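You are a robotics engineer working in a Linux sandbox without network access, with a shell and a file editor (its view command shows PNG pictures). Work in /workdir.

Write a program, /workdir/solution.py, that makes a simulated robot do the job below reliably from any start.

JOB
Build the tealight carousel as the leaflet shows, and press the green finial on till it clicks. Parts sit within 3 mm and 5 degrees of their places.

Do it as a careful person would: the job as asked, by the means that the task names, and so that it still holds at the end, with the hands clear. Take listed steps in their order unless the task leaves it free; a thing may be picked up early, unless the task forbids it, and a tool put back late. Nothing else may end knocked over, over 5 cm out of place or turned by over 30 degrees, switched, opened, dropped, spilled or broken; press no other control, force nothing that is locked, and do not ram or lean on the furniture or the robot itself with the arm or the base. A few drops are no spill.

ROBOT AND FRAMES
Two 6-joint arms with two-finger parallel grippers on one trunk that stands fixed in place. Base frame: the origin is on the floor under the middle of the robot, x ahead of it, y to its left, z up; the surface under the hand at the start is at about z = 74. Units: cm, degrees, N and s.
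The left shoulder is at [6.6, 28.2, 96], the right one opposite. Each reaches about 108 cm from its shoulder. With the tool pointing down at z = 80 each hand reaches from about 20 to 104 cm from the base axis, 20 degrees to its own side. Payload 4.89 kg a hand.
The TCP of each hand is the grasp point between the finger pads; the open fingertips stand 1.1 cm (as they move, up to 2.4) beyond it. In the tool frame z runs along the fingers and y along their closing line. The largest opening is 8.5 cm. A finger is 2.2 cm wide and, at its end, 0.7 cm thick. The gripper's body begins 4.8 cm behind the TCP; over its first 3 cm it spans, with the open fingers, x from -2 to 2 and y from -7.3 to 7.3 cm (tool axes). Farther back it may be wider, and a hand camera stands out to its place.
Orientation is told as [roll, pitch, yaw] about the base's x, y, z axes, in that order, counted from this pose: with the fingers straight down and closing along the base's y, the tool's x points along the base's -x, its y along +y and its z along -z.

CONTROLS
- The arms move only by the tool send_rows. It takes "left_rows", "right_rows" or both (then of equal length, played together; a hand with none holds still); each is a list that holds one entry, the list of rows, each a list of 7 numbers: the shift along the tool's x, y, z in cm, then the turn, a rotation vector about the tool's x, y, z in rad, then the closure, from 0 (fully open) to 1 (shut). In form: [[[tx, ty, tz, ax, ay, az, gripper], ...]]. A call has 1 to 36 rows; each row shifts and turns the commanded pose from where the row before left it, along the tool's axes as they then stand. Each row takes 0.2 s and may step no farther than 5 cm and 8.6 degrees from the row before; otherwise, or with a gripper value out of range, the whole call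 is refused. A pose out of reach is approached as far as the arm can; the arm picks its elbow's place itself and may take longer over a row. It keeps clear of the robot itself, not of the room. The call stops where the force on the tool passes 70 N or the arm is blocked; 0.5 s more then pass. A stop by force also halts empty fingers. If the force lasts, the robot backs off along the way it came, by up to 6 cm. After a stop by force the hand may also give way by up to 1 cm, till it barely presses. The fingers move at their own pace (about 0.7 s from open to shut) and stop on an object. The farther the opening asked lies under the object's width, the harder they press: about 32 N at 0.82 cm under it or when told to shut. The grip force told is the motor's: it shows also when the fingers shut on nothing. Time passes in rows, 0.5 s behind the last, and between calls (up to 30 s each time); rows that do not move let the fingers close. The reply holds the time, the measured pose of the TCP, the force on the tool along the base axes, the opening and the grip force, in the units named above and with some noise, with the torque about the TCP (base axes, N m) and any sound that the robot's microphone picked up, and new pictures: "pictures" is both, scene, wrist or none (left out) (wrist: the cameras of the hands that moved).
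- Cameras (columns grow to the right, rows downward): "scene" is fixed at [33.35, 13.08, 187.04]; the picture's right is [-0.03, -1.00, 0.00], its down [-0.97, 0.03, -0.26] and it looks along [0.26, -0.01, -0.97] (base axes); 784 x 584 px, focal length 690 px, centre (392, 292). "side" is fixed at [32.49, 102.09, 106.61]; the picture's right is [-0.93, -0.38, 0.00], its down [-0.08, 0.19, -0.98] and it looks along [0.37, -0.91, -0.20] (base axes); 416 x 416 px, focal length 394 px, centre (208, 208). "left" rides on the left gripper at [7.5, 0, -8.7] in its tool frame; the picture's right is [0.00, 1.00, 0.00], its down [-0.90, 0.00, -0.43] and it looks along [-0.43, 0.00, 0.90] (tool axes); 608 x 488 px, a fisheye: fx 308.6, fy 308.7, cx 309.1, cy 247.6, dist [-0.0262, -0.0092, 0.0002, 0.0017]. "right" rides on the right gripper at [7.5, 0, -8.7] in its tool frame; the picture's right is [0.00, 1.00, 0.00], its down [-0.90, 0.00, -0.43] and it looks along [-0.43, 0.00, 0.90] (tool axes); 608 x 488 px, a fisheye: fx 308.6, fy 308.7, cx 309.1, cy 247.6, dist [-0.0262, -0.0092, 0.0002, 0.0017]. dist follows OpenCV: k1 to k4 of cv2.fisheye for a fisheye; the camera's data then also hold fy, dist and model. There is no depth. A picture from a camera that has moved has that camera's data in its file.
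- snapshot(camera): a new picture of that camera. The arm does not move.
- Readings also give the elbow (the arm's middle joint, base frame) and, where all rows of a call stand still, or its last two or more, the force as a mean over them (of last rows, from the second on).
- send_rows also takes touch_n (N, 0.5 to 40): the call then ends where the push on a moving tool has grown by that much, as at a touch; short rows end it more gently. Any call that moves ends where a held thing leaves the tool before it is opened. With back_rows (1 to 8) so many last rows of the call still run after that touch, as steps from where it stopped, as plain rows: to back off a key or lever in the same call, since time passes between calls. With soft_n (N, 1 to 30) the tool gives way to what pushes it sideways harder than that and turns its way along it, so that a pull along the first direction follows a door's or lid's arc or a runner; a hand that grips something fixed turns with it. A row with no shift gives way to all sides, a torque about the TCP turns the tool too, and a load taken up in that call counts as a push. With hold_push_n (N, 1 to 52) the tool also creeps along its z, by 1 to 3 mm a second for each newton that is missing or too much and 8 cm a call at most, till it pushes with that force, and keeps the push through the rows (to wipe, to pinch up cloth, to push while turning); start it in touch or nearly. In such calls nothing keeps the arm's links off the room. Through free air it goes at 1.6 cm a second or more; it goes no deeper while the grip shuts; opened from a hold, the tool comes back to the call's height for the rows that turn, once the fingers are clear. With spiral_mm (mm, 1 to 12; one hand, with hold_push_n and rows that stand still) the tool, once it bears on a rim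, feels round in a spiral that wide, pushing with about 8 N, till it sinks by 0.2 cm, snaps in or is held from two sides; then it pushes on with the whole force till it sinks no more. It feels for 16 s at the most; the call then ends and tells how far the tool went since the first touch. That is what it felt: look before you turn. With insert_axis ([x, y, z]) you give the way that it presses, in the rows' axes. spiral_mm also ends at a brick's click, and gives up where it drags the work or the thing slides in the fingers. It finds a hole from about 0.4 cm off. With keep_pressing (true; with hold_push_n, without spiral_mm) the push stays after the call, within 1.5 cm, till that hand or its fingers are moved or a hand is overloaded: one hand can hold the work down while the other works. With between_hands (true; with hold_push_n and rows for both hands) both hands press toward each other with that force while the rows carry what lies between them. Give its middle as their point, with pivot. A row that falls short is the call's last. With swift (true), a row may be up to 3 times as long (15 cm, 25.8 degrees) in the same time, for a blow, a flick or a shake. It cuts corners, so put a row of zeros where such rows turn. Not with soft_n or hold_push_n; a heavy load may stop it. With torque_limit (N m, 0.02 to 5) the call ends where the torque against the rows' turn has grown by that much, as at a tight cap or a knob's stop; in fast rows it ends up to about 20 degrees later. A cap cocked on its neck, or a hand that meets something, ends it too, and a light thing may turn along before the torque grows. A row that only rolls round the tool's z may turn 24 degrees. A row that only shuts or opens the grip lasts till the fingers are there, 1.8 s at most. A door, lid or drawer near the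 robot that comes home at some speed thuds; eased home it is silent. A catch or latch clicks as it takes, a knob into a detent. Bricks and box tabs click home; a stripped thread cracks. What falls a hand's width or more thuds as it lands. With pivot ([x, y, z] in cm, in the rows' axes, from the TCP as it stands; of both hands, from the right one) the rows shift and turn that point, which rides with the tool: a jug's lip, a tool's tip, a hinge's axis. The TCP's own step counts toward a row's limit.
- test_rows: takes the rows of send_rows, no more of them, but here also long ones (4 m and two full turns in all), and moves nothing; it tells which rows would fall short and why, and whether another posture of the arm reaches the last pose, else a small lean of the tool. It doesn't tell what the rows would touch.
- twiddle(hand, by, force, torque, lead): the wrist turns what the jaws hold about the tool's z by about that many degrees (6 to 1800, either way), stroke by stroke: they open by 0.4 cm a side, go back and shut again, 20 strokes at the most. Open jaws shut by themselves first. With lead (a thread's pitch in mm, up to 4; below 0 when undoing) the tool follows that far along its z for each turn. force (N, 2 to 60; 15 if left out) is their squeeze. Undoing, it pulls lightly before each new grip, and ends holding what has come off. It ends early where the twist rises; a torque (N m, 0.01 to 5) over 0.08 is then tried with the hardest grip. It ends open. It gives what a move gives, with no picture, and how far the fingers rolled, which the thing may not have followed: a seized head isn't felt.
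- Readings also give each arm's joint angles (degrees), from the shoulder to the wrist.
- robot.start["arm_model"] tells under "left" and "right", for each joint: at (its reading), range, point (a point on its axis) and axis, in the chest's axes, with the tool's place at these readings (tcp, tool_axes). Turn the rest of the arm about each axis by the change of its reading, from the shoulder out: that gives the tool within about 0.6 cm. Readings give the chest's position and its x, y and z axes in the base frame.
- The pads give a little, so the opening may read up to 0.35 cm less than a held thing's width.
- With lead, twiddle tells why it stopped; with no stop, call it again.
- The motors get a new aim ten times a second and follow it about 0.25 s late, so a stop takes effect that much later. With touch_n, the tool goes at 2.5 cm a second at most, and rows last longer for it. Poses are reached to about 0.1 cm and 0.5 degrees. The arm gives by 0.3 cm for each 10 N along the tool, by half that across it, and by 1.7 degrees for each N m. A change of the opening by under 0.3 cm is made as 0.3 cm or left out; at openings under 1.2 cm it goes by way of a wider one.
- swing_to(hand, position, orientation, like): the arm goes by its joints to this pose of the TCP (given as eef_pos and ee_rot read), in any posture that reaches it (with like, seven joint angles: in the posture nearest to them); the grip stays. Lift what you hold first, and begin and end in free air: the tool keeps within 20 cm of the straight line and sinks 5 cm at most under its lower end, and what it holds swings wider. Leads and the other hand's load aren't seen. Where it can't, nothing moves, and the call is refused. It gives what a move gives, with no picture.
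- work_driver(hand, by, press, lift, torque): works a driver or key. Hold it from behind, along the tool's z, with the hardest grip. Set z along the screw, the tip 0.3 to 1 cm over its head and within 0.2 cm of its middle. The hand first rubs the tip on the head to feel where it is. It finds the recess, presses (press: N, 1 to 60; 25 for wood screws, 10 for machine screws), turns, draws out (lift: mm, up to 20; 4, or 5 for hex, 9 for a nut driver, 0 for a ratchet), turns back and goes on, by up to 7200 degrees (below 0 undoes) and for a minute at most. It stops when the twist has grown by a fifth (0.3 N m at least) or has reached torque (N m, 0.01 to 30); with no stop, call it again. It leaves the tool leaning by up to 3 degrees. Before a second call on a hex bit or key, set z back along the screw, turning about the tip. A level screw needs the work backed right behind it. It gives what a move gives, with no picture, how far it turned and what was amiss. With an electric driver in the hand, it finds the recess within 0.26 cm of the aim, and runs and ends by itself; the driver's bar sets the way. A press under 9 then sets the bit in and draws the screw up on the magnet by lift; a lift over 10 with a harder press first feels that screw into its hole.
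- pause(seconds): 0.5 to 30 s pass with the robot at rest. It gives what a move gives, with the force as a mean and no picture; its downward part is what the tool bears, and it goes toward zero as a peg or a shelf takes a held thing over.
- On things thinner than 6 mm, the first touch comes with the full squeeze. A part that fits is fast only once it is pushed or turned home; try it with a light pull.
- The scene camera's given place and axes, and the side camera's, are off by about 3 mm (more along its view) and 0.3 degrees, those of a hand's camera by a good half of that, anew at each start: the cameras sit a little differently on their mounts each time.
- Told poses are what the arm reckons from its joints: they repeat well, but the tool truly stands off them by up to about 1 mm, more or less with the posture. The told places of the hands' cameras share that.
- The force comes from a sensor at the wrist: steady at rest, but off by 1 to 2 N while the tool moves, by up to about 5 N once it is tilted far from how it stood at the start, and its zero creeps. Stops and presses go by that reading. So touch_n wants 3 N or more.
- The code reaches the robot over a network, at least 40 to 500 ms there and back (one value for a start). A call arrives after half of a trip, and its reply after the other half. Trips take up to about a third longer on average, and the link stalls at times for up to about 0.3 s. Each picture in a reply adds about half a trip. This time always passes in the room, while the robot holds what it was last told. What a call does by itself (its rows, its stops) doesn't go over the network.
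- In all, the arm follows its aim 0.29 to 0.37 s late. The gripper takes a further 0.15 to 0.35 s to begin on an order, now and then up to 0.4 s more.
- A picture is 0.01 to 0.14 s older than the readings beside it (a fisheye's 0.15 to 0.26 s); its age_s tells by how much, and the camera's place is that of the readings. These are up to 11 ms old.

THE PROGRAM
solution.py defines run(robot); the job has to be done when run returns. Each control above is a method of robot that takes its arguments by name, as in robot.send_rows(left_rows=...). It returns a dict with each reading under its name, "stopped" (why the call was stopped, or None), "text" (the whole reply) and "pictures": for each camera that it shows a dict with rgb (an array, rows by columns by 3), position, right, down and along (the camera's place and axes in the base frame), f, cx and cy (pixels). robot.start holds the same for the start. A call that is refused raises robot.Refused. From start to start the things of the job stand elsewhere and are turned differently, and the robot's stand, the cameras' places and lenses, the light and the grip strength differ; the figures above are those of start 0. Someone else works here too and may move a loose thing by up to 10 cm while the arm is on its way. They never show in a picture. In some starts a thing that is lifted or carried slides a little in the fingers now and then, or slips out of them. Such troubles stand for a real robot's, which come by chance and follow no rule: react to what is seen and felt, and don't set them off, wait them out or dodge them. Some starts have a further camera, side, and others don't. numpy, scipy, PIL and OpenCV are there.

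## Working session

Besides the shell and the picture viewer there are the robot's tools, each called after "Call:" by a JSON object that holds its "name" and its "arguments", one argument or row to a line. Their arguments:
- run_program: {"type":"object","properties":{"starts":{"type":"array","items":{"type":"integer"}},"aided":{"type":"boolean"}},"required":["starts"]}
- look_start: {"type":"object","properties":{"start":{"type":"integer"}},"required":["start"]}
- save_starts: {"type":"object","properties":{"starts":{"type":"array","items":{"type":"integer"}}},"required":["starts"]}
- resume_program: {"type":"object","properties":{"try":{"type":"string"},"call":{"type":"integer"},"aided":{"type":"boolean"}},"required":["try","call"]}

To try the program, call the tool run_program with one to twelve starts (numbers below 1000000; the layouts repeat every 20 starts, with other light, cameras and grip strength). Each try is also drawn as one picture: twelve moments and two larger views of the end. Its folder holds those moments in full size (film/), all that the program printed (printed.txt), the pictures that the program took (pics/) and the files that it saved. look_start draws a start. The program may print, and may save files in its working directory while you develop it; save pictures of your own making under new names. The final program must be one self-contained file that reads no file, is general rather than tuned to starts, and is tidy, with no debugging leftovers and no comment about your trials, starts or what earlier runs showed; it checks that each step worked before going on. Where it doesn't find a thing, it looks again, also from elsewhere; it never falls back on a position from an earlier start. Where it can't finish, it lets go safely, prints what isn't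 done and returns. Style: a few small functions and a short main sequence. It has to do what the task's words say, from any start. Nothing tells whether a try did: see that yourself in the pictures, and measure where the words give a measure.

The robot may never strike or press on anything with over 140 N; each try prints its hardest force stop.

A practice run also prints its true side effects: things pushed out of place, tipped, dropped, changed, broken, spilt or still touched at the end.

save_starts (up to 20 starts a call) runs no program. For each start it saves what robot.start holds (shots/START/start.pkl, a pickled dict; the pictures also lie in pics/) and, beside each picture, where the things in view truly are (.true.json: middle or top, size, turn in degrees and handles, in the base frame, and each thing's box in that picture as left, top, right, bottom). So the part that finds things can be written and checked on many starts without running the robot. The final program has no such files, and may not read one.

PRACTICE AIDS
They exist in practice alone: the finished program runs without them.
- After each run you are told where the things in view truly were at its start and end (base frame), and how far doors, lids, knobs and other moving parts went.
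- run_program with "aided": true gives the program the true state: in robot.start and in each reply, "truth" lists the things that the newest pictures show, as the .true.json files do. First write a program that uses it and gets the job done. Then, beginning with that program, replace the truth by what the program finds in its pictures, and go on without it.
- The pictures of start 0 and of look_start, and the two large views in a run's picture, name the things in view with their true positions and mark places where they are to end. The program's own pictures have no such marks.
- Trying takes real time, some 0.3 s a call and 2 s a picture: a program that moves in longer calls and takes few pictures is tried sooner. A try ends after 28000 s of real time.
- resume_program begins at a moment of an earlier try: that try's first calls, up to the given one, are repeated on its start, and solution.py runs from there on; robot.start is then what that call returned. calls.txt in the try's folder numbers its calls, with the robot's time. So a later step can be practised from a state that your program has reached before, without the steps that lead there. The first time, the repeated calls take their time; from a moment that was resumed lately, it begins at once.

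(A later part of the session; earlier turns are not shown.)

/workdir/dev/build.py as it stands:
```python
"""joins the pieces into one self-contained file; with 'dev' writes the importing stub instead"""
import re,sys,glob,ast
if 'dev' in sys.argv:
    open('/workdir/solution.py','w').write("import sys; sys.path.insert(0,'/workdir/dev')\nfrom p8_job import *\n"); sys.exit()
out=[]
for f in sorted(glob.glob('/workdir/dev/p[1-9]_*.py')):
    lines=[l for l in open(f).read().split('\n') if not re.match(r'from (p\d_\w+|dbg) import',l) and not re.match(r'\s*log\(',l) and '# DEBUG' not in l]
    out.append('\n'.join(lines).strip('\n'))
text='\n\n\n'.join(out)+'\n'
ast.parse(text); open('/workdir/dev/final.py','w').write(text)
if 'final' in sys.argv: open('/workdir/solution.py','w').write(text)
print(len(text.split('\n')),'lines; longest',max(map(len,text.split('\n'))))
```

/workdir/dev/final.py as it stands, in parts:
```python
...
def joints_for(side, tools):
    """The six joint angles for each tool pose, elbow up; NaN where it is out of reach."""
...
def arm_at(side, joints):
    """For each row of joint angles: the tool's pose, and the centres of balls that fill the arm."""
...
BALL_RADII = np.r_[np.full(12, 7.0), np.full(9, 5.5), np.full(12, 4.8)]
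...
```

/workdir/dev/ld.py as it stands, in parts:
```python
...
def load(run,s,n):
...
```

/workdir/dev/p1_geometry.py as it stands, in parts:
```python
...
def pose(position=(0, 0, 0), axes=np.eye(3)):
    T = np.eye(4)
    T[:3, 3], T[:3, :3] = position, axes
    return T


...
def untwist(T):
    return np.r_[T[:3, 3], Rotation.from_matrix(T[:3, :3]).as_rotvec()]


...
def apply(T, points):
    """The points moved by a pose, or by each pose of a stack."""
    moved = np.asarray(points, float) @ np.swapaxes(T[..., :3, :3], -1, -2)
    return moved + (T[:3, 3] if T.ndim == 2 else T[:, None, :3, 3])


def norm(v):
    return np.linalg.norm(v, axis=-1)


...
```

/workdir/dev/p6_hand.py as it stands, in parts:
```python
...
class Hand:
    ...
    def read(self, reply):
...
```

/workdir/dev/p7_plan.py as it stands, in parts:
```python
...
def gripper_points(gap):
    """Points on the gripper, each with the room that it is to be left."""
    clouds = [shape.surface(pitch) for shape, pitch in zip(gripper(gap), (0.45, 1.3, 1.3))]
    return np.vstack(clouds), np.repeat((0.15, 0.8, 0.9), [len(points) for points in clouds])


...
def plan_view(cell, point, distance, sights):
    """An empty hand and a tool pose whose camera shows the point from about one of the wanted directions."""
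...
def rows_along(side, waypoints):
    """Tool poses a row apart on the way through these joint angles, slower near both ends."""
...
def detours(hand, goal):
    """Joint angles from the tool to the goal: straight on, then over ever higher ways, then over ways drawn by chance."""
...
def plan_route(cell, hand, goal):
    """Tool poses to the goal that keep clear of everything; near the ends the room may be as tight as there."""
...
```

Call:
{"name": "run_program", "arguments": {
  "starts": [2,3,5,6,9,10]
}}

```text
start 2: the program ran to its end; ended at 1044 s after 421 calls; force stops 0; side effects: none; picture: runs/010_start2/film.png
truly, at the start (base frame, cm): carousel base middle [49.5, 5.5, 76.0], turned -8.0 degrees; tealight middle [66.5, 30.5, 75.1], turned -3.0 degrees; tealight middle [72.1, 40.5, 75.1], turned 14.0 degrees; tealight middle [56.0, 28.4, 75.1], turned 145.0 degrees; tealight middle [68.5, 7.3, 75.1], turned -13.0 degrees; green mast middle [66.0, 22.8, 80.3], turned 108.0 degrees; brass spindle middle [78.5, 0.3, 77.5], turned -114.0 degrees; red hub middle [91.3, -15.1, 75.3], turned 136.0 degrees; wooden vane middle [86.7, -25.1, 75.1], turned -19.0 degrees; wooden vane middle [53.8, -20.1, 75.1], turned -35.0 degrees; wooden vane middle [80.7, 12.0, 75.1], turned 94.0 degrees; wooden vane middle [72.6, -18.7, 76.5], turned 4.0 degrees; wooden vane middle [90.8, -2.1, 75.1], turned -52.0 degrees; wooden vane middle [55.6, -34.7, 75.1], turned -61.0 degrees; green finial middle [34.9, -0.5, 74.9], turned -177.0 degrees; mast holder middle [66.9, 20.2, 75.3], turned -72.0 degrees
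truly, at the end (base frame, cm): carousel base middle [49.5, 5.5, 76.0], turned -8.0 degrees; tealight middle [53.5, 0.2, 76.9], turned -41.0 degrees; tealight middle [44.2, 1.5, 76.9], turned -22.0 degrees; tealight middle [45.6, 10.8, 76.9], turned 123.0 degrees; tealight middle [54.7, 9.5, 76.9], turned -20.0 degrees; green mast middle [49.5, 5.5, 81.5], turned 84.0 degrees; brass spindle middle [49.5, 5.5, 89.0], turned -118.0 degrees; red hub middle [49.5, 5.5, 90.0], turned 173.0 degrees; wooden vane middle [46.9, 11.4, 91.0], turned 113.0 degrees; wooden vane middle [55.9, 4.7, 91.0], turned -7.0 degrees; wooden vane middle [45.6, 0.3, 91.0], turned -127.0 degrees; wooden vane middle [53.3, 10.7, 91.0], turned 53.0 degrees; wooden vane middle [43.1, 6.3, 91.0], turned 173.0 degrees; wooden vane middle [52.0, -0.4, 91.0], turned -67.0 degrees; green finial middle [49.5, 5.5, 93.1], turned 139.0 degrees; pink tablet middle [36.9, -57.0, 79.0], turned -90.0 degrees
truly, parts that move: window handle turns from 0 (shut) to 90 (open) degrees: 0 at the start, 0 to 0 on the way, 0 at the end
row 1 steps farther than a row can; nothing moved

start 3: the program ran to its end; ended at 1336 s after 502 calls; force stops 0; side effects: none; picture: runs/010_start3/film.png
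truly, at the start (base frame, cm): carousel base middle [71.5, 13.0, 76.0], turned -95.0 degrees; tealight middle [63.0, 45.1, 75.1], turned -126.0 degrees; tealight middle [58.1, 37.3, 75.1], turned -110.0 degrees; tealight middle [71.2, 49.6, 75.1], turned 177.0 degrees; tealight middle [45.0, 45.8, 75.1], turned 133.0 degrees; green mast middle [67.2, 34.3, 80.3], turned 92.0 degrees; brass spindle middle [56.9, 18.9, 77.5], turned -99.0 degrees; red hub middle [53.6, -14.3, 75.3], turned 46.0 degrees; wooden vane middle [79.2, -4.5, 75.1], turned -76.0 degrees; wooden vane middle [65.8, -28.7, 76.3], turned -25.0 degrees; wooden vane middle [81.8, -34.3, 75.1], turned 78.0 degrees; wooden vane middle [88.6, -8.5, 75.1], turned 23.0 degrees; wooden vane middle [48.9, 4.0, 75.1], turned 72.0 degrees; wooden vane middle [61.9, -6.6, 75.1], turned -107.0 degrees; green finial middle [55.7, 26.4, 74.9], turned -34.0 degrees; vane holder middle [67.2, -14.5, 75.4], turned -90.0 degrees
truly, at the end (base frame, cm): carousel base middle [71.5, 13.0, 76.0], turned -95.0 degrees; tealight middle [75.7, 7.9, 76.9], turned -145.0 degrees; tealight middle [76.5, 17.3, 76.9], turned -129.0 degrees; tealight middle [66.4, 8.8, 76.9], turned 141.0 degrees; tealight middle [67.3, 18.1, 76.9], turned 97.0 degrees; green mast middle [71.5, 13.0, 81.5], turned 78.0 degrees; brass spindle middle [71.5, 13.0, 89.0], turned -105.0 degrees; red hub middle [71.5, 13.0, 90.0], turned 84.0 degrees; wooden vane middle [72.2, 19.4, 91.0], turned 84.0 degrees; wooden vane middle [66.3, 16.8, 91.0], turned 144.0 degrees; wooden vane middle [65.6, 10.4, 91.0], turned -156.0 degrees; wooden vane middle [77.4, 15.7, 91.0], turned 24.0 degrees; wooden vane middle [70.8, 6.6, 91.0], turned -96.0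 degrees; wooden vane middle [76.7, 9.2, 91.0], turned -36.0 degrees; green finial middle [71.5, 13.0, 93.1], turned -125.0 degrees; pink tablet middle [36.9, -52.0, 79.0], turned -90.0 degrees
the tealight slipped out of the left hand
row 1 steps farther than a row can; nothing moved
the vane slipped out of the left hand
the vane cannot be reached
the vane slipped out of the right hand
the right hand did not get hold of the vane

start 5: the program ran to its end; ended at 1205 s after 493 calls; force stops 0; side effects: none; picture: runs/010_start5/film.png
truly, at the start (base frame, cm): carousel base middle [66.3, 2.5, 76.0], turned -93.0 degrees; tealight middle [55.8, 25.6, 75.1], turned -104.0 degrees; tealight middle [73.0, 27.3, 75.1], turned 41.0 degrees; tealight middle [49.4, 20.1, 75.1], turned 69.0 degrees; tealight middle [42.1, 33.2, 75.1], turned -153.0 degrees; green mast middle [65.8, 29.2, 80.3], turned 92.0 degrees; brass spindle middle [88.0, 5.8, 77.5], turned -123.0 degrees; red hub middle [88.8, -0.7, 75.3], turned -164.0 degrees; wooden vane middle [46.8, 11.0, 75.1], turned 137.0 degrees; wooden vane middle [47.6, 0.0, 75.1], turned 141.0 degrees; wooden vane middle [82.6, -43.0, 75.1], turned -17.0 degrees; wooden vane middle [40.6, -11.5, 75.1], turned -142.0 degrees; wooden vane middle [55.8, -19.6, 75.1], turned 55.0 degrees; wooden vane middle [87.8, -19.3, 75.1], turned 58.0 degrees; green finial middle [76.1, -11.9, 74.9], turned 157.0 degrees; vane holder middle [67.2, -24.5, 75.4], turned -90.0 degrees
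truly, at the end (base frame, cm): carousel base middle [66.3, 2.5, 76.0], turned -93.0 degrees; tealight middle [70.8, -2.3, 76.9], turned -126.0 degrees; tealight middle [61.9, 7.4, 76.9], turned 23.0 degrees; tealight middle [71.2, 7.0, 76.9], turned 68.0 degrees; tealight middle [61.4, -1.9, 76.9], turned 146.0 degrees; green mast middle [66.3, 2.5, 81.5], turned 76.0 degrees; brass spindle middle [66.3, 2.5, 89.0], turned -130.0 degrees; red hub middle [66.3, 2.5, 90.0], turned -152.0 degrees; wooden vane middle [71.8, -0.9, 91.0], turned -32.0 degrees; wooden vane middle [66.1, -4.0, 91.0], turned -92.0 degrees; wooden vane middle [66.5, 8.9, 91.0], turned 88.0 degrees; wooden vane middle [60.6, -0.5, 91.0], turned -152.0 degrees; wooden vane middle [60.8, 5.9, 91.0], turned 148.0 degrees; wooden vane middle [72.0, 5.5, 91.0], turned 28.0 degrees; green finial middle [66.3, 2.5, 93.1], turned -63.0 degrees; pink tablet middle [36.9, -62.0, 79.0], turned -90.0 degrees
row 1 steps farther than a row can; nothing moved
row 1 steps farther than a row can; nothing moved
row 1 steps farther than a row can; nothing moved
the vane slipped out of the right hand

start 6: the program ran to its end; ended at 330 s after 131 calls; force stops 0; side effects: carousel light is still touched; picture: runs/010_start6/film.png
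truly, at the start (base frame, cm): carousel base middle [69.1, 15.9, 76.0], turned -93.0 degrees; tealight middle [54.4, 11.7, 75.1], turned -178.0 degrees; tealight middle [43.3, 12.0, 75.1], turned -81.0 degrees; tealight middle [60.2, 34.2, 75.1], turned 119.0 degrees; tealight middle [49.7, 35.5, 75.1], turned 75.0 degrees; green mast middle [69.0, 37.1, 80.3], turned 91.0 degrees; brass spindle middle [83.9, 8.2, 77.5], turned -72.0 degrees; red hub middle [46.9, 2.1, 75.3], turned 71.0 degrees; wooden vane middle [47.7, -9.3, 75.1], turned 11.0 degrees; wooden vane middle [84.1, -9.5, 75.1], turned -91.0 degrees; wooden vane middle [58.6, -9.7, 75.1], turned 124.0 degrees; wooden vane middle [61.0, -24.1, 75.2], turned -75.0 degrees; wooden vane middle [63.9, -37.2, 75.1], turned -154.0 degrees; wooden vane middle [73.0, -26.0, 76.5], turned 0.0 degrees; green finial middle [52.9, -20.6, 74.9], turned 130.0 degrees; vane holder middle [67.2, -14.5, 75.4], turned -90.0 degrees
truly, at the end (base frame, cm): carousel base middle [69.1, 15.9, 76.0], turned -93.0 degrees; tealight middle [64.2, 11.4, 76.9], turned -170.0 degrees; tealight middle [64.6, 20.7, 76.9], turned -86.0 degrees; tealight middle [74.0, 20.4, 79.0], turned 104.0 degrees; tealight middle [42.1, 53.2, 75.9], turned 118.0 degrees; green mast middle [69.0, 37.1, 80.3], turned 91.0 degrees; brass spindle middle [83.9, 8.2, 77.5], turned -72.0 degrees; red hub middle [46.9, 2.1, 75.3], turned 71.0 degrees; wooden vane middle [47.7, -9.3, 75.1], turned 11.0 degrees; wooden vane middle [84.1, -9.5, 75.1], turned -91.0 degrees; wooden vane middle [58.6, -9.7, 75.1], turned 124.0 degrees; wooden vane middle [61.0, -24.1, 75.2], turned -75.0 degrees; wooden vane middle [63.9, -37.2, 75.1], turned -154.0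 degrees; wooden vane middle [73.0, -26.0, 76.5], turned 0.0 degrees; green finial middle [52.9, -20.6, 74.9], turned 130.0 degrees; mast holder middle [69.0, 34.3, 75.3], turned -89.0 degrees
row 1 steps farther than a row can; nothing moved
row 1 steps farther than a row can; nothing moved
the tealight slipped out of the left hand
the right hand did not get there: it fell short
the right hand did not get there: it fell short
the right hand did not get there: it fell short
the right hand did not get there: it fell short

start 9: the program ran to its end; ended at 349 s after 163 calls; force stops 0; side effects: carousel mast is still touched; picture: runs/010_start9/film.png
truly, at the start (base frame, cm): carousel base middle [76.5, 8.4, 76.0], turned -82.0 degrees; tealight middle [70.1, 47.1, 75.1], turned -111.0 degrees; tealight middle [62.3, 30.6, 75.1], turned -128.0 degrees; tealight middle [61.2, 12.1, 75.1], turned -133.0 degrees; tealight middle [56.1, 19.2, 75.1], turned -27.0 degrees; green mast middle [74.6, 35.5, 80.3], turned 79.0 degrees; brass spindle middle [74.4, 24.1, 77.5], turned 63.0 degrees; red hub middle [54.8, -5.0, 75.3], turned 133.0 degrees; wooden vane middle [46.1, 13.3, 75.1], turned 155.0 degrees; wooden vane middle [85.7, -16.8, 75.1], turned -153.0 degrees; wooden vane middle [57.5, -37.7, 75.1], turned -20.0 degrees; wooden vane middle [58.1, -20.4, 75.1], turned -48.0 degrees; wooden vane middle [60.7, -31.7, 75.1], turned 143.0 degrees; wooden vane middle [86.0, -30.8, 75.1], turned -120.0 degrees; green finial middle [91.5, -6.6, 74.9], turned -86.0 degrees; vane holder middle [72.2, -19.5, 75.4], turned -90.0 degrees
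truly, at the end (base frame, cm): carousel base middle [76.5, 8.4, 76.0], turned -82.0 degrees; tealight middle [71.2, 12.3, 76.9], turned -134.0 degrees; tealight middle [80.5, 13.7, 76.9], turned -136.0 degrees; tealight middle [72.6, 3.1, 76.9], turned -138.0 degrees; tealight middle [81.9, 4.5, 76.9], turned -34.0 degrees; green mast middle [76.5, 8.6, 85.3], turned 32.0 degrees; brass spindle middle [74.4, 24.1, 77.5], turned 63.0 degrees; red hub middle [54.8, -5.0, 75.3], turned 133.0 degrees; wooden vane middle [46.1, 13.3, 75.1], turned 155.0 degrees; wooden vane middle [85.7, -16.8, 75.1], turned -153.0 degrees; wooden vane middle [57.5, -37.7, 75.1], turned -20.0 degrees; wooden vane middle [58.1, -20.4, 75.1], turned -48.0 degrees; wooden vane middle [60.7, -31.7, 75.1], turned 143.0 degrees; wooden vane middle [86.0, -30.8, 75.1], turned -120.0 degrees; green finial middle [91.5, -6.6, 74.9], turned -86.0 degrees; mast holder middle [74.0, 32.7, 75.3], turned -101.0 degrees
row 1 steps farther than a row can; nothing moved
row 1 steps farther than a row can; nothing moved
the right hand did not get there: it fell short
the right hand did not get there: it fell short
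the right hand did not get there: it fell short
the right hand did not get there: it fell short
the right hand did not get there: it fell short

start 10: the program ran to its end; ended at 1113 s after 426 calls; force stops 0; side effects: none; picture: runs/010_start10/film.png
truly, at the start (base frame, cm): carousel base middle [65.2, 8.8, 76.0], turned 7.0 degrees; tealight middle [82.3, -0.5, 75.1], turned 65.0 degrees; tealight middle [49.6, 10.9, 75.1], turned -145.0 degrees; tealight middle [80.4, 7.2, 75.1], turned 0.0 degrees; tealight middle [58.5, 42.3, 75.1], turned -112.0 degrees; green mast middle [67.9, 36.8, 80.3], turned 83.0 degrees; brass spindle middle [73.5, 25.3, 77.5], turned -165.0 degrees; red hub middle [40.2, -12.2, 75.3], turned 124.0 degrees; wooden vane middle [59.9, -25.7, 75.1], turned -24.0 degrees; wooden vane middle [42.6, -0.2, 75.1], turned -136.0 degrees; wooden vane middle [57.3, -36.6, 75.1], turned 81.0 degrees; wooden vane middle [80.4, -26.7, 75.1], turned 150.0 degrees; wooden vane middle [74.0, -40.8, 75.1], turned 79.0 degrees; wooden vane middle [93.8, -2.2, 75.1], turned -32.0 degrees; green finial middle [55.7, -8.9, 74.9], turned -82.0 degrees; vane holder middle [67.6, -20.7, 75.4], turned -89.0 degrees
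truly, at the end (base frame, cm): carousel base middle [65.2, 8.8, 76.0], turned 7.0 degrees; tealight middle [60.0, 12.8, 76.9], turned 69.0 degrees; tealight middle [61.2, 3.6, 76.9], turned -151.0 degrees; tealight middle [70.4, 4.7, 76.9], turned -7.0 degrees; tealight middle [69.3, 13.9, 76.9], turned -133.0 degrees; green mast middle [65.3, 8.8, 81.5], turned 56.0 degrees; brass spindle middle [65.3, 8.8, 89.0], turned -175.0 degrees; red hub middle [65.3, 8.8, 90.0], turned 155.0 degrees; wooden vane middle [70.5, 12.5, 91.0], turned 35.0 degrees; wooden vane middle [65.9, 2.4, 91.0], turned -85.0 degrees; wooden vane middle [60.0, 5.1, 91.0], turned -145.0 degrees; wooden vane middle [64.7, 15.2, 91.0], turned 95.0 degrees; wooden vane middle [59.4, 11.5, 91.0], turned 155.0 degrees; wooden vane middle [71.1, 6.1, 91.0], turned -25.0 degrees; green finial middle [65.3, 8.8, 93.1], turned 64.0 degrees; pink tablet middle [36.9, -57.0, 79.0], turned -90.0 degrees
the finial is not where it was
```

```bash
cd /workdir; for s in 6 9; do echo == $s; grep -n -B1 -E "TROUBLE|noside" runs/010_start$s/log.txt | cut -d: -f2- | sed 's/^[0-9]*-//' | sed -E 's/ gap [0-9.]+ f [0-9.]+ F \[[^]]*\]//g' | grep -v '^--' | cut -c1-190 | head -24; done; grep -h -E "press" runs/010_start{2,10}/log.txt | cut -c1-260
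```

```text
== 6
24 held tealight 0.77 d -0.12 0.03 0.04 | 0.2 0.7 0.0
25 TROUBLE left t=104.1 at [65. 21. 81.] right t=124.6 at [ 25. -44. 117.] row 1 steps farther than a row can; nothing moved  
-
45 measure base 0.84 (69.09 15.92 74.02) yaw -2.5 tilt 0.1 d [-0.01 -0.01 -0.01]
46 TROUBLE left t=226.2 at [74. 20. 81.] right t=230.6 at [ 24. -48. 111.] row 1 steps farther than a row can; nothing moved  
-
52 taken left t=261.1 err 0.06 0.02 0.02 | 0.1 -0.2 -0.1
53 TROUBLE left t=266.4 STOP row 10 (left hand): the he at [66. 16. 93.] heard: thud right t=234.4 at [ 33. -58. 106.] the tealight slipped out of the left hand  
-
62 held tealight 0.83 d 0.07 0.01 -0.10 | 0.4 -0.6 0.0
63 TROUBLE left t=297.1 at [74. 20. 81.] right t=322.9 at [ 17. -38. 120.] the right hand did not get there: it fell short  
64 TROUBLE left t=297.1 at [74. 20. 81.] right t=325.1 at [ 18. -39. 120.] the right hand did not get there: it fell short  
65 TROUBLE left t=297.1 at [74. 20. 81.] right t=327.2 at [ 18. -39. 120.] the right hand did not get there: it fell short  
66 TROUBLE left t=297.1 at [74. 20. 81.] right t=329.4 at [ 18. -39. 120.] the right hand did not get there: it fell short  
== 9
10 measure base 0.87 (76.48 8.41 73.97) yaw 8.4 tilt 0.1 d [-0.04 -0.01  0.  ]
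11 TROUBLE left t=44.6 at [71. 12. 81.] right t=48.1 at [ 24. -44. 114.] row 1 steps farther than a row can; nothing moved  
-
67 measure base 0.88 (76.47 8.47 73.98) yaw 8.4 tilt 0.1 d [-0.02  0.03 -0.  ]
68 TROUBLE left t=299.2 at [76.  8. 90.] right t=302.1 at [ 24. -45. 113.] row 1 steps farther than a row can; nothing moved  
-
76 measure base 0.85 (76.45 8.46 73.96) yaw 8.3 tilt 0.1 d [-0.01  0.02 -0.01]
77 noside the right hand did not get there: stopped in row 10 (right hand): the arm was blocked (arm near the robot's body); the commanded pose is now the measured one
78 held mast 0.72 d -0.05 -0.06 0.10 | 0.2 0.9 0.0
79 TROUBLE left t=338.1 at [76.  8. 90.] right t=343.0 at [ 20. -44. 110.] the right hand did not get there: it fell short  
80 TROUBLE left t=338.1 at [76.  8. 90.] right t=344.4 at [ 20. -44. 110.] the right hand did not get there: it fell short  
81 TROUBLE left t=338.1 at [76.  8. 90.] right t=345.7 at [ 20. -44. 110.] the right hand did not get there: it fell short  
82 TROUBLE left t=338.1 at [76.  8. 90.] right t=347.1 at [ 20. -44. 110.] the right hand did not get there: it fell short  
83 TROUBLE left t=338.1 at [76.  8. 90.] right t=348.5 at [ 20. -44. 110.] the right hand did not get there: it fell short  
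218 press right t=1034.2 gap 0.0 f 23.5 F [-0.1, 0.6, 8.3]  0.10 -0.11 0.34 | 0.3 -0.0 -0.2 False
219 press right t=1035.2 gap 0.0 f 24.1 F [0.1, 0.1, 10.1] heard: snap  0.08 -0.05 0.46 | 0.3 0.1 -0.2 True
220 pressed right t=1038.1 gap 0.0 f 27.6 F [1.4, -0.1, -0.7]  ['', ' snap'] ['stopped', 'text', 'clock', 'chest position', 'chest axes', 'pictures']
215 press left t=1100.1 gap 0.0 f 29.6 F [-1.3, -0.3, 4.6]  -0.05 0.02 -0.12 | 0.1 0.1 0.2 False
216 press left t=1101.2 gap 0.0 f 30.2 F [-1.4, -0.1, 8.2]  -0.07 0.04 -0.09 | 0.1 0.0 0.2 False
217 press left t=1102.2 gap 0.0 f 29.9 F [-1.2, -0.2, 12.3]  -0.12 0.04 -0.08 | 0.0 -0.1 0.2 False
218 press left t=1103.2 gap 0.0 f 30.0 F [-1.1, -0.2, 14.5]  -0.08 0.09 -0.06 | -0.1 -0.1 0.1 False
219 press left t=1104.3 gap 0.0 f 29.7 F [-0.4, -0.3, 16.3] heard: snap  -0.08 0.08 0.03 | -0.1 -0.2 0.2 True
220 pressed left t=1107.6 gap 0.0 f 31.8 F [-1.3, 0.0, -0.7]  [' snap', ''] ['stopped', 'text', 'clock', 'chest position', 'chest axes', 'pictures']
```

```bash
cd /workdir/dev; cat > t9.py <<'EOF'
from ld import *
for r,s,n in ((10,6,24),(10,6,62),(10,9,78),(10,9,10),(10,9,67)):
    c,v,h=load(r,s,n); o=c.hands[1]; print(s,n,'joints',o.joints,o.tool[:3,3],o.tool[:3,2])
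    if norm(o.tool[:3,3]-o.home[:3,3])>2: goal=o.home
    else:
        L=c.hands[0]; goal=plan_view(c,L.held.pose[:3,3],9,np.array([sd*L.tool[:3,1]+.55*Z for sd in (1,-1)])).pose; print(' goal',goal[:3,3],goal[:3,2],joints_for(-1,goal))
    try: R=np.array(plan_route(c,o,goal))
    except Trouble as e: print(e); continue
    J=joints_for(-1,R); B=arm_at(-1,J)[1]; G=apply(R,gripper_points(8.5)[0][::7])
    d1=(norm(B[:,-8:,None]-B[:,None,:8]).min((1,2))-11.8); d2=norm(G[:,:,None]-B[:,None,:8]).min((1,2))-7; d3=norm(G[:,:,None]-B[:,None,12:21]).min((1,2))-5.5
    print(' n',len(R),'wrist-upper',d1.min().round(1),'grip-upper',d2.min().round(1),'grip-fore',d3.min().round(1),'at',d2.argmin(),R[d2.argmin()][:3,3],J[d2.argmin()],'q3max',J[:,2].max())
EOF
python t9.py; python - <<'EOF'
import cv2,glob
f=sorted(glob.glob('/workdir/runs/010_start6/film/*')); print([x.split('/')[-1] for x in f])
EOF
```

```text
6 24 joints [ 53.5  59.5  81.6 187.  134.2  34. ] [56.78 20.78 82.13] [ 0.87  0.   -0.5 ]
 n 50 wrist-upper 18.8 grip-upper 14.2 grip-fore 4.1 at 44 [ 25.24 -52.87 113.91] [-66.63 -44.47 116.98  72.51  90.   -66.63] q3max 123.40715277656702
6 62 joints [ 50.   59.2  77.1 184.5 131.8  90.6] [61.9  20.37 84.83] [ 0.87 -0.   -0.5 ]
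 n 35 wrist-upper 16.4 grip-upper 13.3 grip-fore 4.8 at 31 [ 26.85 -55.53 109.26] [-65.47 -40.97 123.09  82.12  90.   -65.47] q3max 128.36835183407416
9 78 joints [-79.1 -66.2 124.1  58.4  90.  -79. ] [ 20.04 -43.85 109.89] [ 0.   -0.01 -1.  ]
 n 8 wrist-upper 18.2 grip-upper 5.3 grip-fore 8.0 at 0 [ 20.44 -45.06 110.12] [-76.7  -63.5  124.05  61.02  90.   -76.6 ] q3max 124.04545428302579
9 10 joints [-56.1 -29.4 123.6  94.2  89.9 -56.2] [ 32.89 -57.93 105.99] [ 0.  0. -1.]
 goal [59.12 12.38 84.84] [ 0.87 -0.   -0.5 ] [[ 47.19  52.29  94.18 196.12 129.45 -31.64]]
 n 43 wrist-upper 12.4 grip-upper -0.4 grip-fore 0.8 at 9 [ 17.74 -35.49 104.48] [-56.46 -75.85 131.21  55.41  89.92 -56.56] q3max 131.20769657728454
9 67 joints [-55.7 -28.5 123.4  94.7  90.  -56.1] [ 33.25 -58.19 105.82] [-0.  0. -1.]
 goal [67.55  8.43 90.19] [ 0.64 -0.   -0.77] [[ 36.35  41.55  87.45 163.06 112.4   29.42]]
 n 35 wrist-upper 19.3 grip-upper 18.6 grip-fore 8.1 at 0 [ 33.09 -57.69 107.07] [-55.29 -29.27 121.87  92.47  90.03 -55.69] q3max 121.87407639286984
['00_0s.png', '01_21s.png', '02_43s.png', '03_71s.png', '04_89s.png', '05_125s.png', '06_140s.png', '07_184s.png', '08_225s.png', '09_261s.png', '10_308s.png', '11_330s.png']
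```

```bash
cd /workdir; cat > dev/st.py <<'EOF'
"""stats of a run: insertion stops, held fits, troubles"""
import re,glob,collections,sys
D=collections.defaultdict(list); H=collections.defaultdict(list); S=collections.defaultdict(list); import numpy as np
for r in sys.argv[1:]:
  for f in sorted(glob.glob(f'/workdir/runs/{int(r):03d}_start*/log.txt')):
    kind=None; L=open(f).read().split('\n'); s=f.split('start')[1].split('/')[0]
    for i,l in enumerate(L):
        w=l.split()
        if len(w)<3: continue
        if w[1]=='install': kind=w[2]
        if w[1]=='in':
            z=l.split('|')[0].split()[-1]; t=next((x for x in L[i+1:i+3] if ' seated ' in x),None)
            D[kind].append((float(z),t and float(t.split()[4]),f'{s}#{w[0]}'))
        if w[1] in('held','side','measure','locate','tumbled'): S[w[1]+' '+w[2]].append((float(w[3]),f'{s}#{w[0]}'))
        if w[1]=='held' and (np.linalg.norm([float(x) for x in w[5:8]])>.4 or abs(float(w[10]))>4): H[w[2]].append(f'{s}#{w[0]}({w[3]} {w[5]} {w[7]} {w[10]})')
        if w[1] in('noside',): H['noside'].append(f'{s}#{w[0]}')
for k,v in D.items():
    ok=[x for x in v if x[1] is not None]; z=[x[0] for x in ok]; t=[x[1] for x in ok]
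    print(k,len(ok),f'stop {min(z):.2f} {np.median(z):.2f} {max(z):.2f} seated {min(t):.2f} {np.median(t):.2f} {max(t):.2f}' if ok else '','SHORT',[f'{x[2]}:{x[0]}' for x in v if x[1] is None])
for k,v in H.items(): print('slid',k,' '.join(v).replace('0.','.'))
print(' | '.join(f'{k} {np.median([x[0] for x in v]):.2f}'+''.join(f' {a:.2f}@{b}' for a,b in sorted(v)[:4] if a<.62) for k,v in sorted(S.items())).replace('0.','.'))
EOF
cat > dev/lg.sh <<'EOF'
#!/bin/bash
# lg.sh RUN START FROM TO
sed -n "$3,$4p" /workdir/runs/$(printf %03d $1)_start$2/log.txt | sed -E 's/ f [0-9.]+ F \[[^]]*\]//g; s/TROUBLE (.*)$/TROUBLE \1/; s/0\././g; s/STOP row [0-9]+ \((left|right) hand\)/STOP/g' | cut -c1-${5:-150}
EOF
chmod +x dev/lg.sh; python dev/st.py 10; grep -n TROUBLE runs/010_start{3,5}/log.txt | sed -E 's/ gap [0-9.]+ f [0-9.]+ F \[[^]]*\]//g' | cut -d: -f1,3- | cut -c10-200
```

```text
tealight 22 stop -0.07 0.03 0.08 seated -0.15 0.07 0.16 SHORT []
mast 4 stop 0.01 0.08 0.12 seated -0.10 0.01 0.06 SHORT []
spindle 4 stop -0.03 0.08 0.13 seated -0.10 0.03 0.09 SHORT []
hub 4 stop -0.04 0.03 0.08 seated -0.07 0.03 0.08 SHORT []
vane 24 stop -0.11 -0.03 0.06 seated -0.13 -0.04 0.04 SHORT []
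finial 4 stop -0.02 0.02 0.08 seated -0.21 -0.09 0.28 SHORT []
slid mast 10#60(.70 .35 -.57 -.8) 2#60(.71 .38 -.63 -.7) 3#76(.76 .31 -.49 -1.3) 5#89(.84 .36 -.66 -1.1)
slid tealight 3#27(.77 -.17 .70 .2) 3#52(.83 .21 .32 -9.5) 5#65(.79 -.04 .47 -.2)
slid vane 3#139(.72 .04 -.04 -4.3)
slid noside 9#77
held finial .90 | held hub .92 | held mast .72 | held spindle .77 | held tealight .78 | held vane .81 | locate base .92 | locate finial .95 -.06@10#198 | locate hub .93 | locate mast .70 | locate spindle .90 | locate tealight .94 .18@3#44 | locate vane .90 .52@3#168 .54@3#217 .58@3#224 | measure base .88 | measure finial .91 .00@10#195 | measure hub .95 | measure mast .77 .58@3#71 | measure spindle .87 | measure tealight .89 | measure vane .90 .61@3#220 | side base .84 | side hub .94 | side mast .77 | side spindle .93 | tumbled finial .93 | tumbled tealight .90 | tumbled vane .74 .60@3#218
start3/log.txt:9 TROUBLE left t=44.2 STOP row 8 (left hand): the hel at [63. 29. 92.] heard: thud right t=8.6 at [ 33. -58. 106.] the tealight slipped out of the left hand  
start3/log.txt:17 TROUBLE left t=69.0 at [77. 17. 81.] right t=72.9 at [ 23. -42. 118.] row 1 steps farther than a row can; nothing moved  
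start3/log.txt:115 TROUBLE left t=564.9 STOP row 11 (left hand): the he at [49. 21. 97.] heard: thud right t=561.9 at [ 33. -58. 106.] the vane slipped out of the left hand  
start3/log.txt:170 TROUBLE left t=884.0 at [ 33.  58. 106.] right t=894.0 at [ 69. -31.  87.] the vane cannot be reached  
start3/log.txt:179 TROUBLE left t=915.0 at [ 33.  58. 106.] right t=934.3 STOP row 17 (right hand): the h at [50. 17. 85.] the vane slipped out of the right hand  
start3/log.txt:222 TROUBLE left t=1151.0 at [ 33.  58. 106.] right t=1164.0 at [ 67. -29.  83.] the right hand did not get hold of the vane  
start5/log.txt:23 TROUBLE left t=96.3 at [62.  7. 81.] right t=100.3 at [ 25. -44. 112.] row 1 steps farther than a row can; nothing moved  
start5/log.txt:46 TROUBLE left t=191.3 at [61. -2. 81.] right t=210.6 at [ 41.   4. 105.] row 1 steps farther than a row can; nothing moved  
start5/log.txt:55 TROUBLE left t=250.8 at [61. -2. 81.] right t=255.2 at [ 21. -42. 118.] row 1 steps farther than a row can; nothing moved  
start5/log.txt:159 TROUBLE left t=693.0 at [ 33.  58. 106.] right t=723.9 STOP row 7 (right hand): the he at [ 58. -18.  82.] the vane slipped out of the right hand  
```

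```bash
cd /workdir; awk '$2>185 && $2<212' runs/010_start5/calls.txt; cat > solution.py <<'EOF'
import sys; sys.path.insert(0,'/workdir/dev')
from ld import *
import time
def run(robot):
    c,v,h=load(10,5,45)
    for hd in c.hands: hd.robot=robot; hd.sounds=''; hd.read(robot.start)
    L,o=c.hands; shown=0; out=[]
    for k in range(40):
        o.whim=3
        goal=plan_view(c,L.held.pose[:3,3],9,np.array([sd*L.tool[:3,1]+.55*Z for sd in (1,-1)])).pose
        ways=list(detours(o,goal)); R=rows_along(-1,ways[k%13 if k<26 else 13+k])
        R=R[np.unique(np.linspace(0,len(R)-1,36).astype(int))]; way=[o.tool,*R[1:]]
        rows=[[*map(float,untwist(inv(a)@b)),0] for a,b in zip(way,way[1:])]
        t=time.time()
        try: r=robot.test_rows(right_rows=[rows])
        except robot.Refused as e: print('refused',e); continue
        J=joints_for(-1,R); out.append((R,J,r['text'],L.joints,L.tool))
        if k==0: print({a:str(b)[:80] for a,b in r.items()},time.time()-t)
    pickle.dump(out,open('tests.pkl','wb'))
EOF
```

```text
82 187.2 s send_rows
83 188.4 s send_rows
84 190.2 s send_rows
85 191.3 s send_rows
86 201.8 s send_rows
87 204.0 s send_rows
88 205.1 s send_rows
89 210.6 s send_rows
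90 210.8 s snapshot
```

Call:
{"name": "resume_program", "arguments": {
  "try": "runs/010_start5",
  "call": 85
}}

```text
start 5: the program ran to its end; ended at 205 s after 40 calls; force stops 0; side effects: carousel light is still touched; picture: runs/011_start5/film.png
truly, at the start (base frame, cm): carousel base middle [66.3, 2.5, 76.0], turned -93.0 degrees; tealight middle [55.8, 25.6, 75.1], turned -104.0 degrees; tealight middle [73.0, 27.3, 75.1], turned 41.0 degrees; tealight middle [49.4, 20.1, 75.1], turned 69.0 degrees; tealight middle [42.1, 33.2, 75.1], turned -153.0 degrees; green mast middle [65.8, 29.2, 80.3], turned 92.0 degrees; brass spindle middle [88.0, 5.8, 77.5], turned -123.0 degrees; red hub middle [88.8, -0.7, 75.3], turned -164.0 degrees; wooden vane middle [46.8, 11.0, 75.1], turned 137.0 degrees; wooden vane middle [47.6, 0.0, 75.1], turned 141.0 degrees; wooden vane middle [82.6, -43.0, 75.1], turned -17.0 degrees; wooden vane middle [40.6, -11.5, 75.1], turned -142.0 degrees; wooden vane middle [55.8, -19.6, 75.1], turned 55.0 degrees; wooden vane middle [87.8, -19.3, 75.1], turned 58.0 degrees; green finial middle [76.1, -11.9, 74.9], turned 157.0 degrees; vane holder middle [67.2, -24.5, 75.4], turned -90.0 degrees
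truly, at the end (base frame, cm): carousel base middle [66.3, 2.5, 76.0], turned -93.0 degrees; tealight middle [51.5, 24.1, 75.1], turned -93.0 degrees; tealight middle [61.9, 7.4, 76.9], turned 24.0 degrees; tealight middle [71.2, 7.0, 76.9], turned 68.0 degrees; tealight middle [61.5, -2.0, 79.0], turned 175.0 degrees; green mast middle [65.8, 29.2, 80.3], turned 92.0 degrees; brass spindle middle [88.0, 5.8, 77.5], turned -123.0 degrees; red hub middle [88.8, -0.7, 75.3], turned -164.0 degrees; wooden vane middle [46.8, 11.0, 75.1], turned 137.0 degrees; wooden vane middle [47.6, 0.0, 75.1], turned 141.0 degrees; wooden vane middle [82.6, -43.0, 75.1], turned -17.0 degrees; wooden vane middle [40.6, -11.5, 75.1], turned -142.0 degrees; wooden vane middle [55.8, -19.6, 75.1], turned 55.0 degrees; wooden vane middle [87.8, -19.3, 75.1], turned 58.0 degrees; green finial middle [76.1, -11.9, 74.9], turned 157.0 degrees; vane holder middle [67.2, -24.5, 75.4], turned -90.0 degrees
{'stopped': 'None', 'text': 'every row is in reach', 'every row is in reach': '', 'pictures': '{}'} 0.41297030448913574
```

```bash
cd /workdir/dev; python build.py dev; cat > t10.py <<'EOF'
from ld import *
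import re
out=pickle.load(open('../runs/011_start5/tests.pkl','rb')); seen=set()
for R,J,text,LJ,LT in out:
    ok=np.isfinite(J).all(1); J=np.nan_to_num(J); B=arm_at(-1,J)[1]; G=apply(R,gripper_points(8.5)[0][::7]); LB=arm_at(1,LJ)[1][0]; LG=apply(LT,gripper_points(3.8)[0][::7])
    own=norm(G[:,:,None]-B[:,None,:8]).min((1,2))-7
    aa=(norm(B[:,:,None]-LB)-BALL_RADII[:,None]-BALL_RADII).min((1,2)); ga=(norm(G[:,:,None]-LB)-BALL_RADII).min((1,2))
    print(f'own {own.min():.0f}@{own.argmin()} arm-arm {aa.min():.0f}@{aa.argmin()} grip-arm {ga.min():.0f}@{ga.argmin()} q2 {J[:,1].min():.0f}@{J[:,1].argmin()} q3 {J[:,2].max():.0f} ::',re.sub(r'\s+',' ',text)[:(330 if len(seen)<2 else 110)])
    if 'every' not in text: seen.add(text)
EOF
python t10.py | sed 's/every row is in reach/OK/'
```

```text
own 18@0 arm-arm 3@22 grip-arm 2@21 q2 -29@0 q3 123 :: OK
own 18@0 arm-arm 1@21 grip-arm -4@22 q2 -29@0 q3 123 :: right hand would fall short: row 18, 19, 20, 21, 22, 23 (row 18: the arm would meet the other arm; short by 0.8 cm and 1.0 degrees; another posture of the arm reaches the last pose)
own 18@0 arm-arm 12@30 grip-arm 8@30 q2 -29@0 q3 147 :: OK
own 14@3 arm-arm 12@25 grip-arm 2@25 q2 -40@3 q3 139 :: OK
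own 18@0 arm-arm 15@30 grip-arm 7@30 q2 -29@0 q3 155 :: OK
own 10@5 arm-arm 10@29 grip-arm -2@29 q2 -50@5 q3 124 :: right hand would fall short: row 28, 29, 30, 31, 32, 33, 34, 35 (row 28: the arm would meet the other arm; short by 6.9 cm and 0.0 degrees; another posture of the arm reaches the last pose)
own 18@0 arm-arm 8@27 grip-arm 0@26 q2 -29@0 q3 129 :: OK
own 5@8 arm-arm 12@29 grip-arm 1@28 q2 -65@8 q3 139 :: right hand would fall short: row 6, 7, 8 (row 6: the arm would meet the robot's body; short by 1.5 cm and 0.0 
own 18@7 arm-arm 15@34 grip-arm 7@34 q2 -42@7 q3 155 :: OK
own 4@9 arm-arm 12@32 grip-arm 1@30 q2 -73@14 q3 139 :: right hand would fall short: row 6, 7, 8, 9, 10, 11, 12, 13, 14, 15, 16, 17, 18, 19, 20, 21, 22, 23, 24, 25, 2
own 11@12 arm-arm 15@35 grip-arm 8@35 q2 -60@12 q3 155 :: right hand would fall short: row 10, 11, 12 (row 10: the arm would meet the robot's body; short by 0.7 cm and 
own 4@6 arm-arm 2@32 grip-arm -3@31 q2 -71@6 q3 140 :: right hand would fall short: row 4, 5, 6, 7, 8, 9, 10, 11, 12, 13, 14, 15, 16, 17, 18, 19, 20, 21, 22, 23, 24,
own 10@8 arm-arm 8@29 grip-arm 1@30 q2 -66@16 q3 129 :: right hand would fall short: row 7, 8, 9, 10, 11, 12, 13, 14, 15, 16, 17, 18, 19, 20, 21, 22, 23, 24, 25, 26, 
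own 18@0 arm-arm 3@22 grip-arm 2@21 q2 -29@0 q3 123 :: OK
own 18@0 arm-arm 12@22 grip-arm 2@22 q2 -29@0 q3 139 :: OK
own 18@0 arm-arm 6@25 grip-arm -2@27 q2 -29@0 q3 129 :: right hand would fall short: row 25, 26, 27, 28, 29, 30, 31, 32, 33, 34, 35 (row 25: the arm would meet the ot
own 14@3 arm-arm 2@31 grip-arm -3@29 q2 -40@3 q3 124 :: right hand would fall short: row 25, 26, 27, 28, 29, 30, 31, 32, 33, 34, 35 (row 25: the arm would meet the ot
own 18@0 arm-arm 15@28 grip-arm 6@28 q2 -29@0 q3 155 :: OK
own 10@5 arm-arm 10@29 grip-arm -1@27 q2 -50@5 q3 124 :: right hand would fall short: row 26, 27, 28, 29, 30, 31, 32, 33, 34, 35 (row 26: the arm would meet the other 
own 18@0 arm-arm 8@27 grip-arm 0@26 q2 -29@0 q3 129 :: OK
own 5@8 arm-arm 12@29 grip-arm 1@28 q2 -65@8 q3 139 :: right hand would fall short: row 6, 7, 8 (row 6: the arm would meet the robot's body; short by 1.5 cm and 0.0 
own 18@7 arm-arm 15@34 grip-arm 7@34 q2 -42@7 q3 155 :: OK
own 4@7 arm-arm 10@30 grip-arm -2@29 q2 -71@7 q3 128 :: right hand would fall short: row 5, 6, 7, 8, 9, 10, 11, 12, 13, 14, 29, 30, 31, 32, 33, 34, 35 (row 5: the arm
own 11@12 arm-arm 15@35 grip-arm 8@35 q2 -60@12 q3 155 :: right hand would fall short: row 10, 11, 12 (row 10: the arm would meet the robot's body; short by 0.7 cm and 
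own 4@6 arm-arm 2@32 grip-arm -3@31 q2 -71@6 q3 140 :: right hand would fall short: row 4, 5, 6, 7, 8, 9, 10, 11, 12, 13, 14, 15, 16, 17, 18, 19, 20, 21, 22, 23, 24,
own 10@9 arm-arm 8@29 grip-arm 1@30 q2 -64@16 q3 129 :: right hand would fall short: row 7, 8, 9, 10, 11, 12, 13, 14, 15, 16, 17, 18, 19, 20, 21, 22, 23, 24, 25, 26, 
own 4@13 arm-arm 10@35 grip-arm 3@29 q2 -73@15 q3 138 :: right hand would fall short: row 6, 7, 8, 9, 10, 11, 12, 13, 14, 15, 16, 17, 18, 19, 20, 21, 22, 23, 24, 25, 2
own 7@8 arm-arm 8@8 grip-arm 1@27 q2 -62@8 q3 138 :: right hand would fall short: row 8, 9, 10, 11, 12, 13, 14, 15, 16, 17, 18, 19, 20, 21, 22, 23, 24, 25, 28, 29,
own 11@9 arm-arm 13@9 grip-arm 5@31 q2 -64@14 q3 142 :: right hand would fall short: row 9, 10, 11, 12, 13, 14, 15, 16, 17, 18, 19, 20, 21, 22, 23, 24, 25, 26, 27, 28
own 18@0 arm-arm 7@25 grip-arm 2@27 q2 -29@0 q3 133 :: OK
own 18@0 arm-arm -1@30 grip-arm -5@29 q2 -29@0 q3 123 :: right hand would fall short: row 27, 28, 29, 30, 31, 32, 34, 35 (row 27: the arm would meet the other arm; sho
own 18@3 arm-arm 15@35 grip-arm 5@30 q2 -35@3 q3 146 :: OK
own 11@10 arm-arm 15@35 grip-arm 8@35 q2 -61@10 q3 145 :: right hand would fall short: row 8, 9, 10, 11, 12, 13 (row 8: the arm would meet the robot's body; short by 1.
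own 7@5 arm-arm 12@26 grip-arm 2@26 q2 -50@5 q3 139 :: OK
own 18@0 arm-arm 0@24 grip-arm -4@24 q2 -29@0 q3 123 :: right hand would fall short: row 21, 22, 23, 24, 25, 26, 27, 28, 29, 30, 31, 32, 33, 34, 35 (row 21: the arm w
own 16@2 arm-arm 4@25 grip-arm -3@27 q2 -32@2 q3 124 :: right hand would fall short: row 15, 16, 17, 18, 26, 27, 28, 29, 30, 31, 32, 33, 34, 35 (row 15: the arm would
own 9@8 arm-arm 6@29 grip-arm -0@29 q2 -66@13 q3 125 :: right hand would fall short: row 7, 8, 9, 10, 11, 12, 13, 14, 15, 16, 17, 18, 19, 20, 21, 22, 23, 24, 25, 26, 
own 5@12 arm-arm 10@35 grip-arm 3@27 q2 -66@11 q3 155 :: OK
own 18@0 arm-arm 15@32 grip-arm 7@32 q2 -29@0 q3 150 :: OK
own 12@6 arm-arm 7@33 grip-arm -0@29 q2 -44@6 q3 135 :: OK
```

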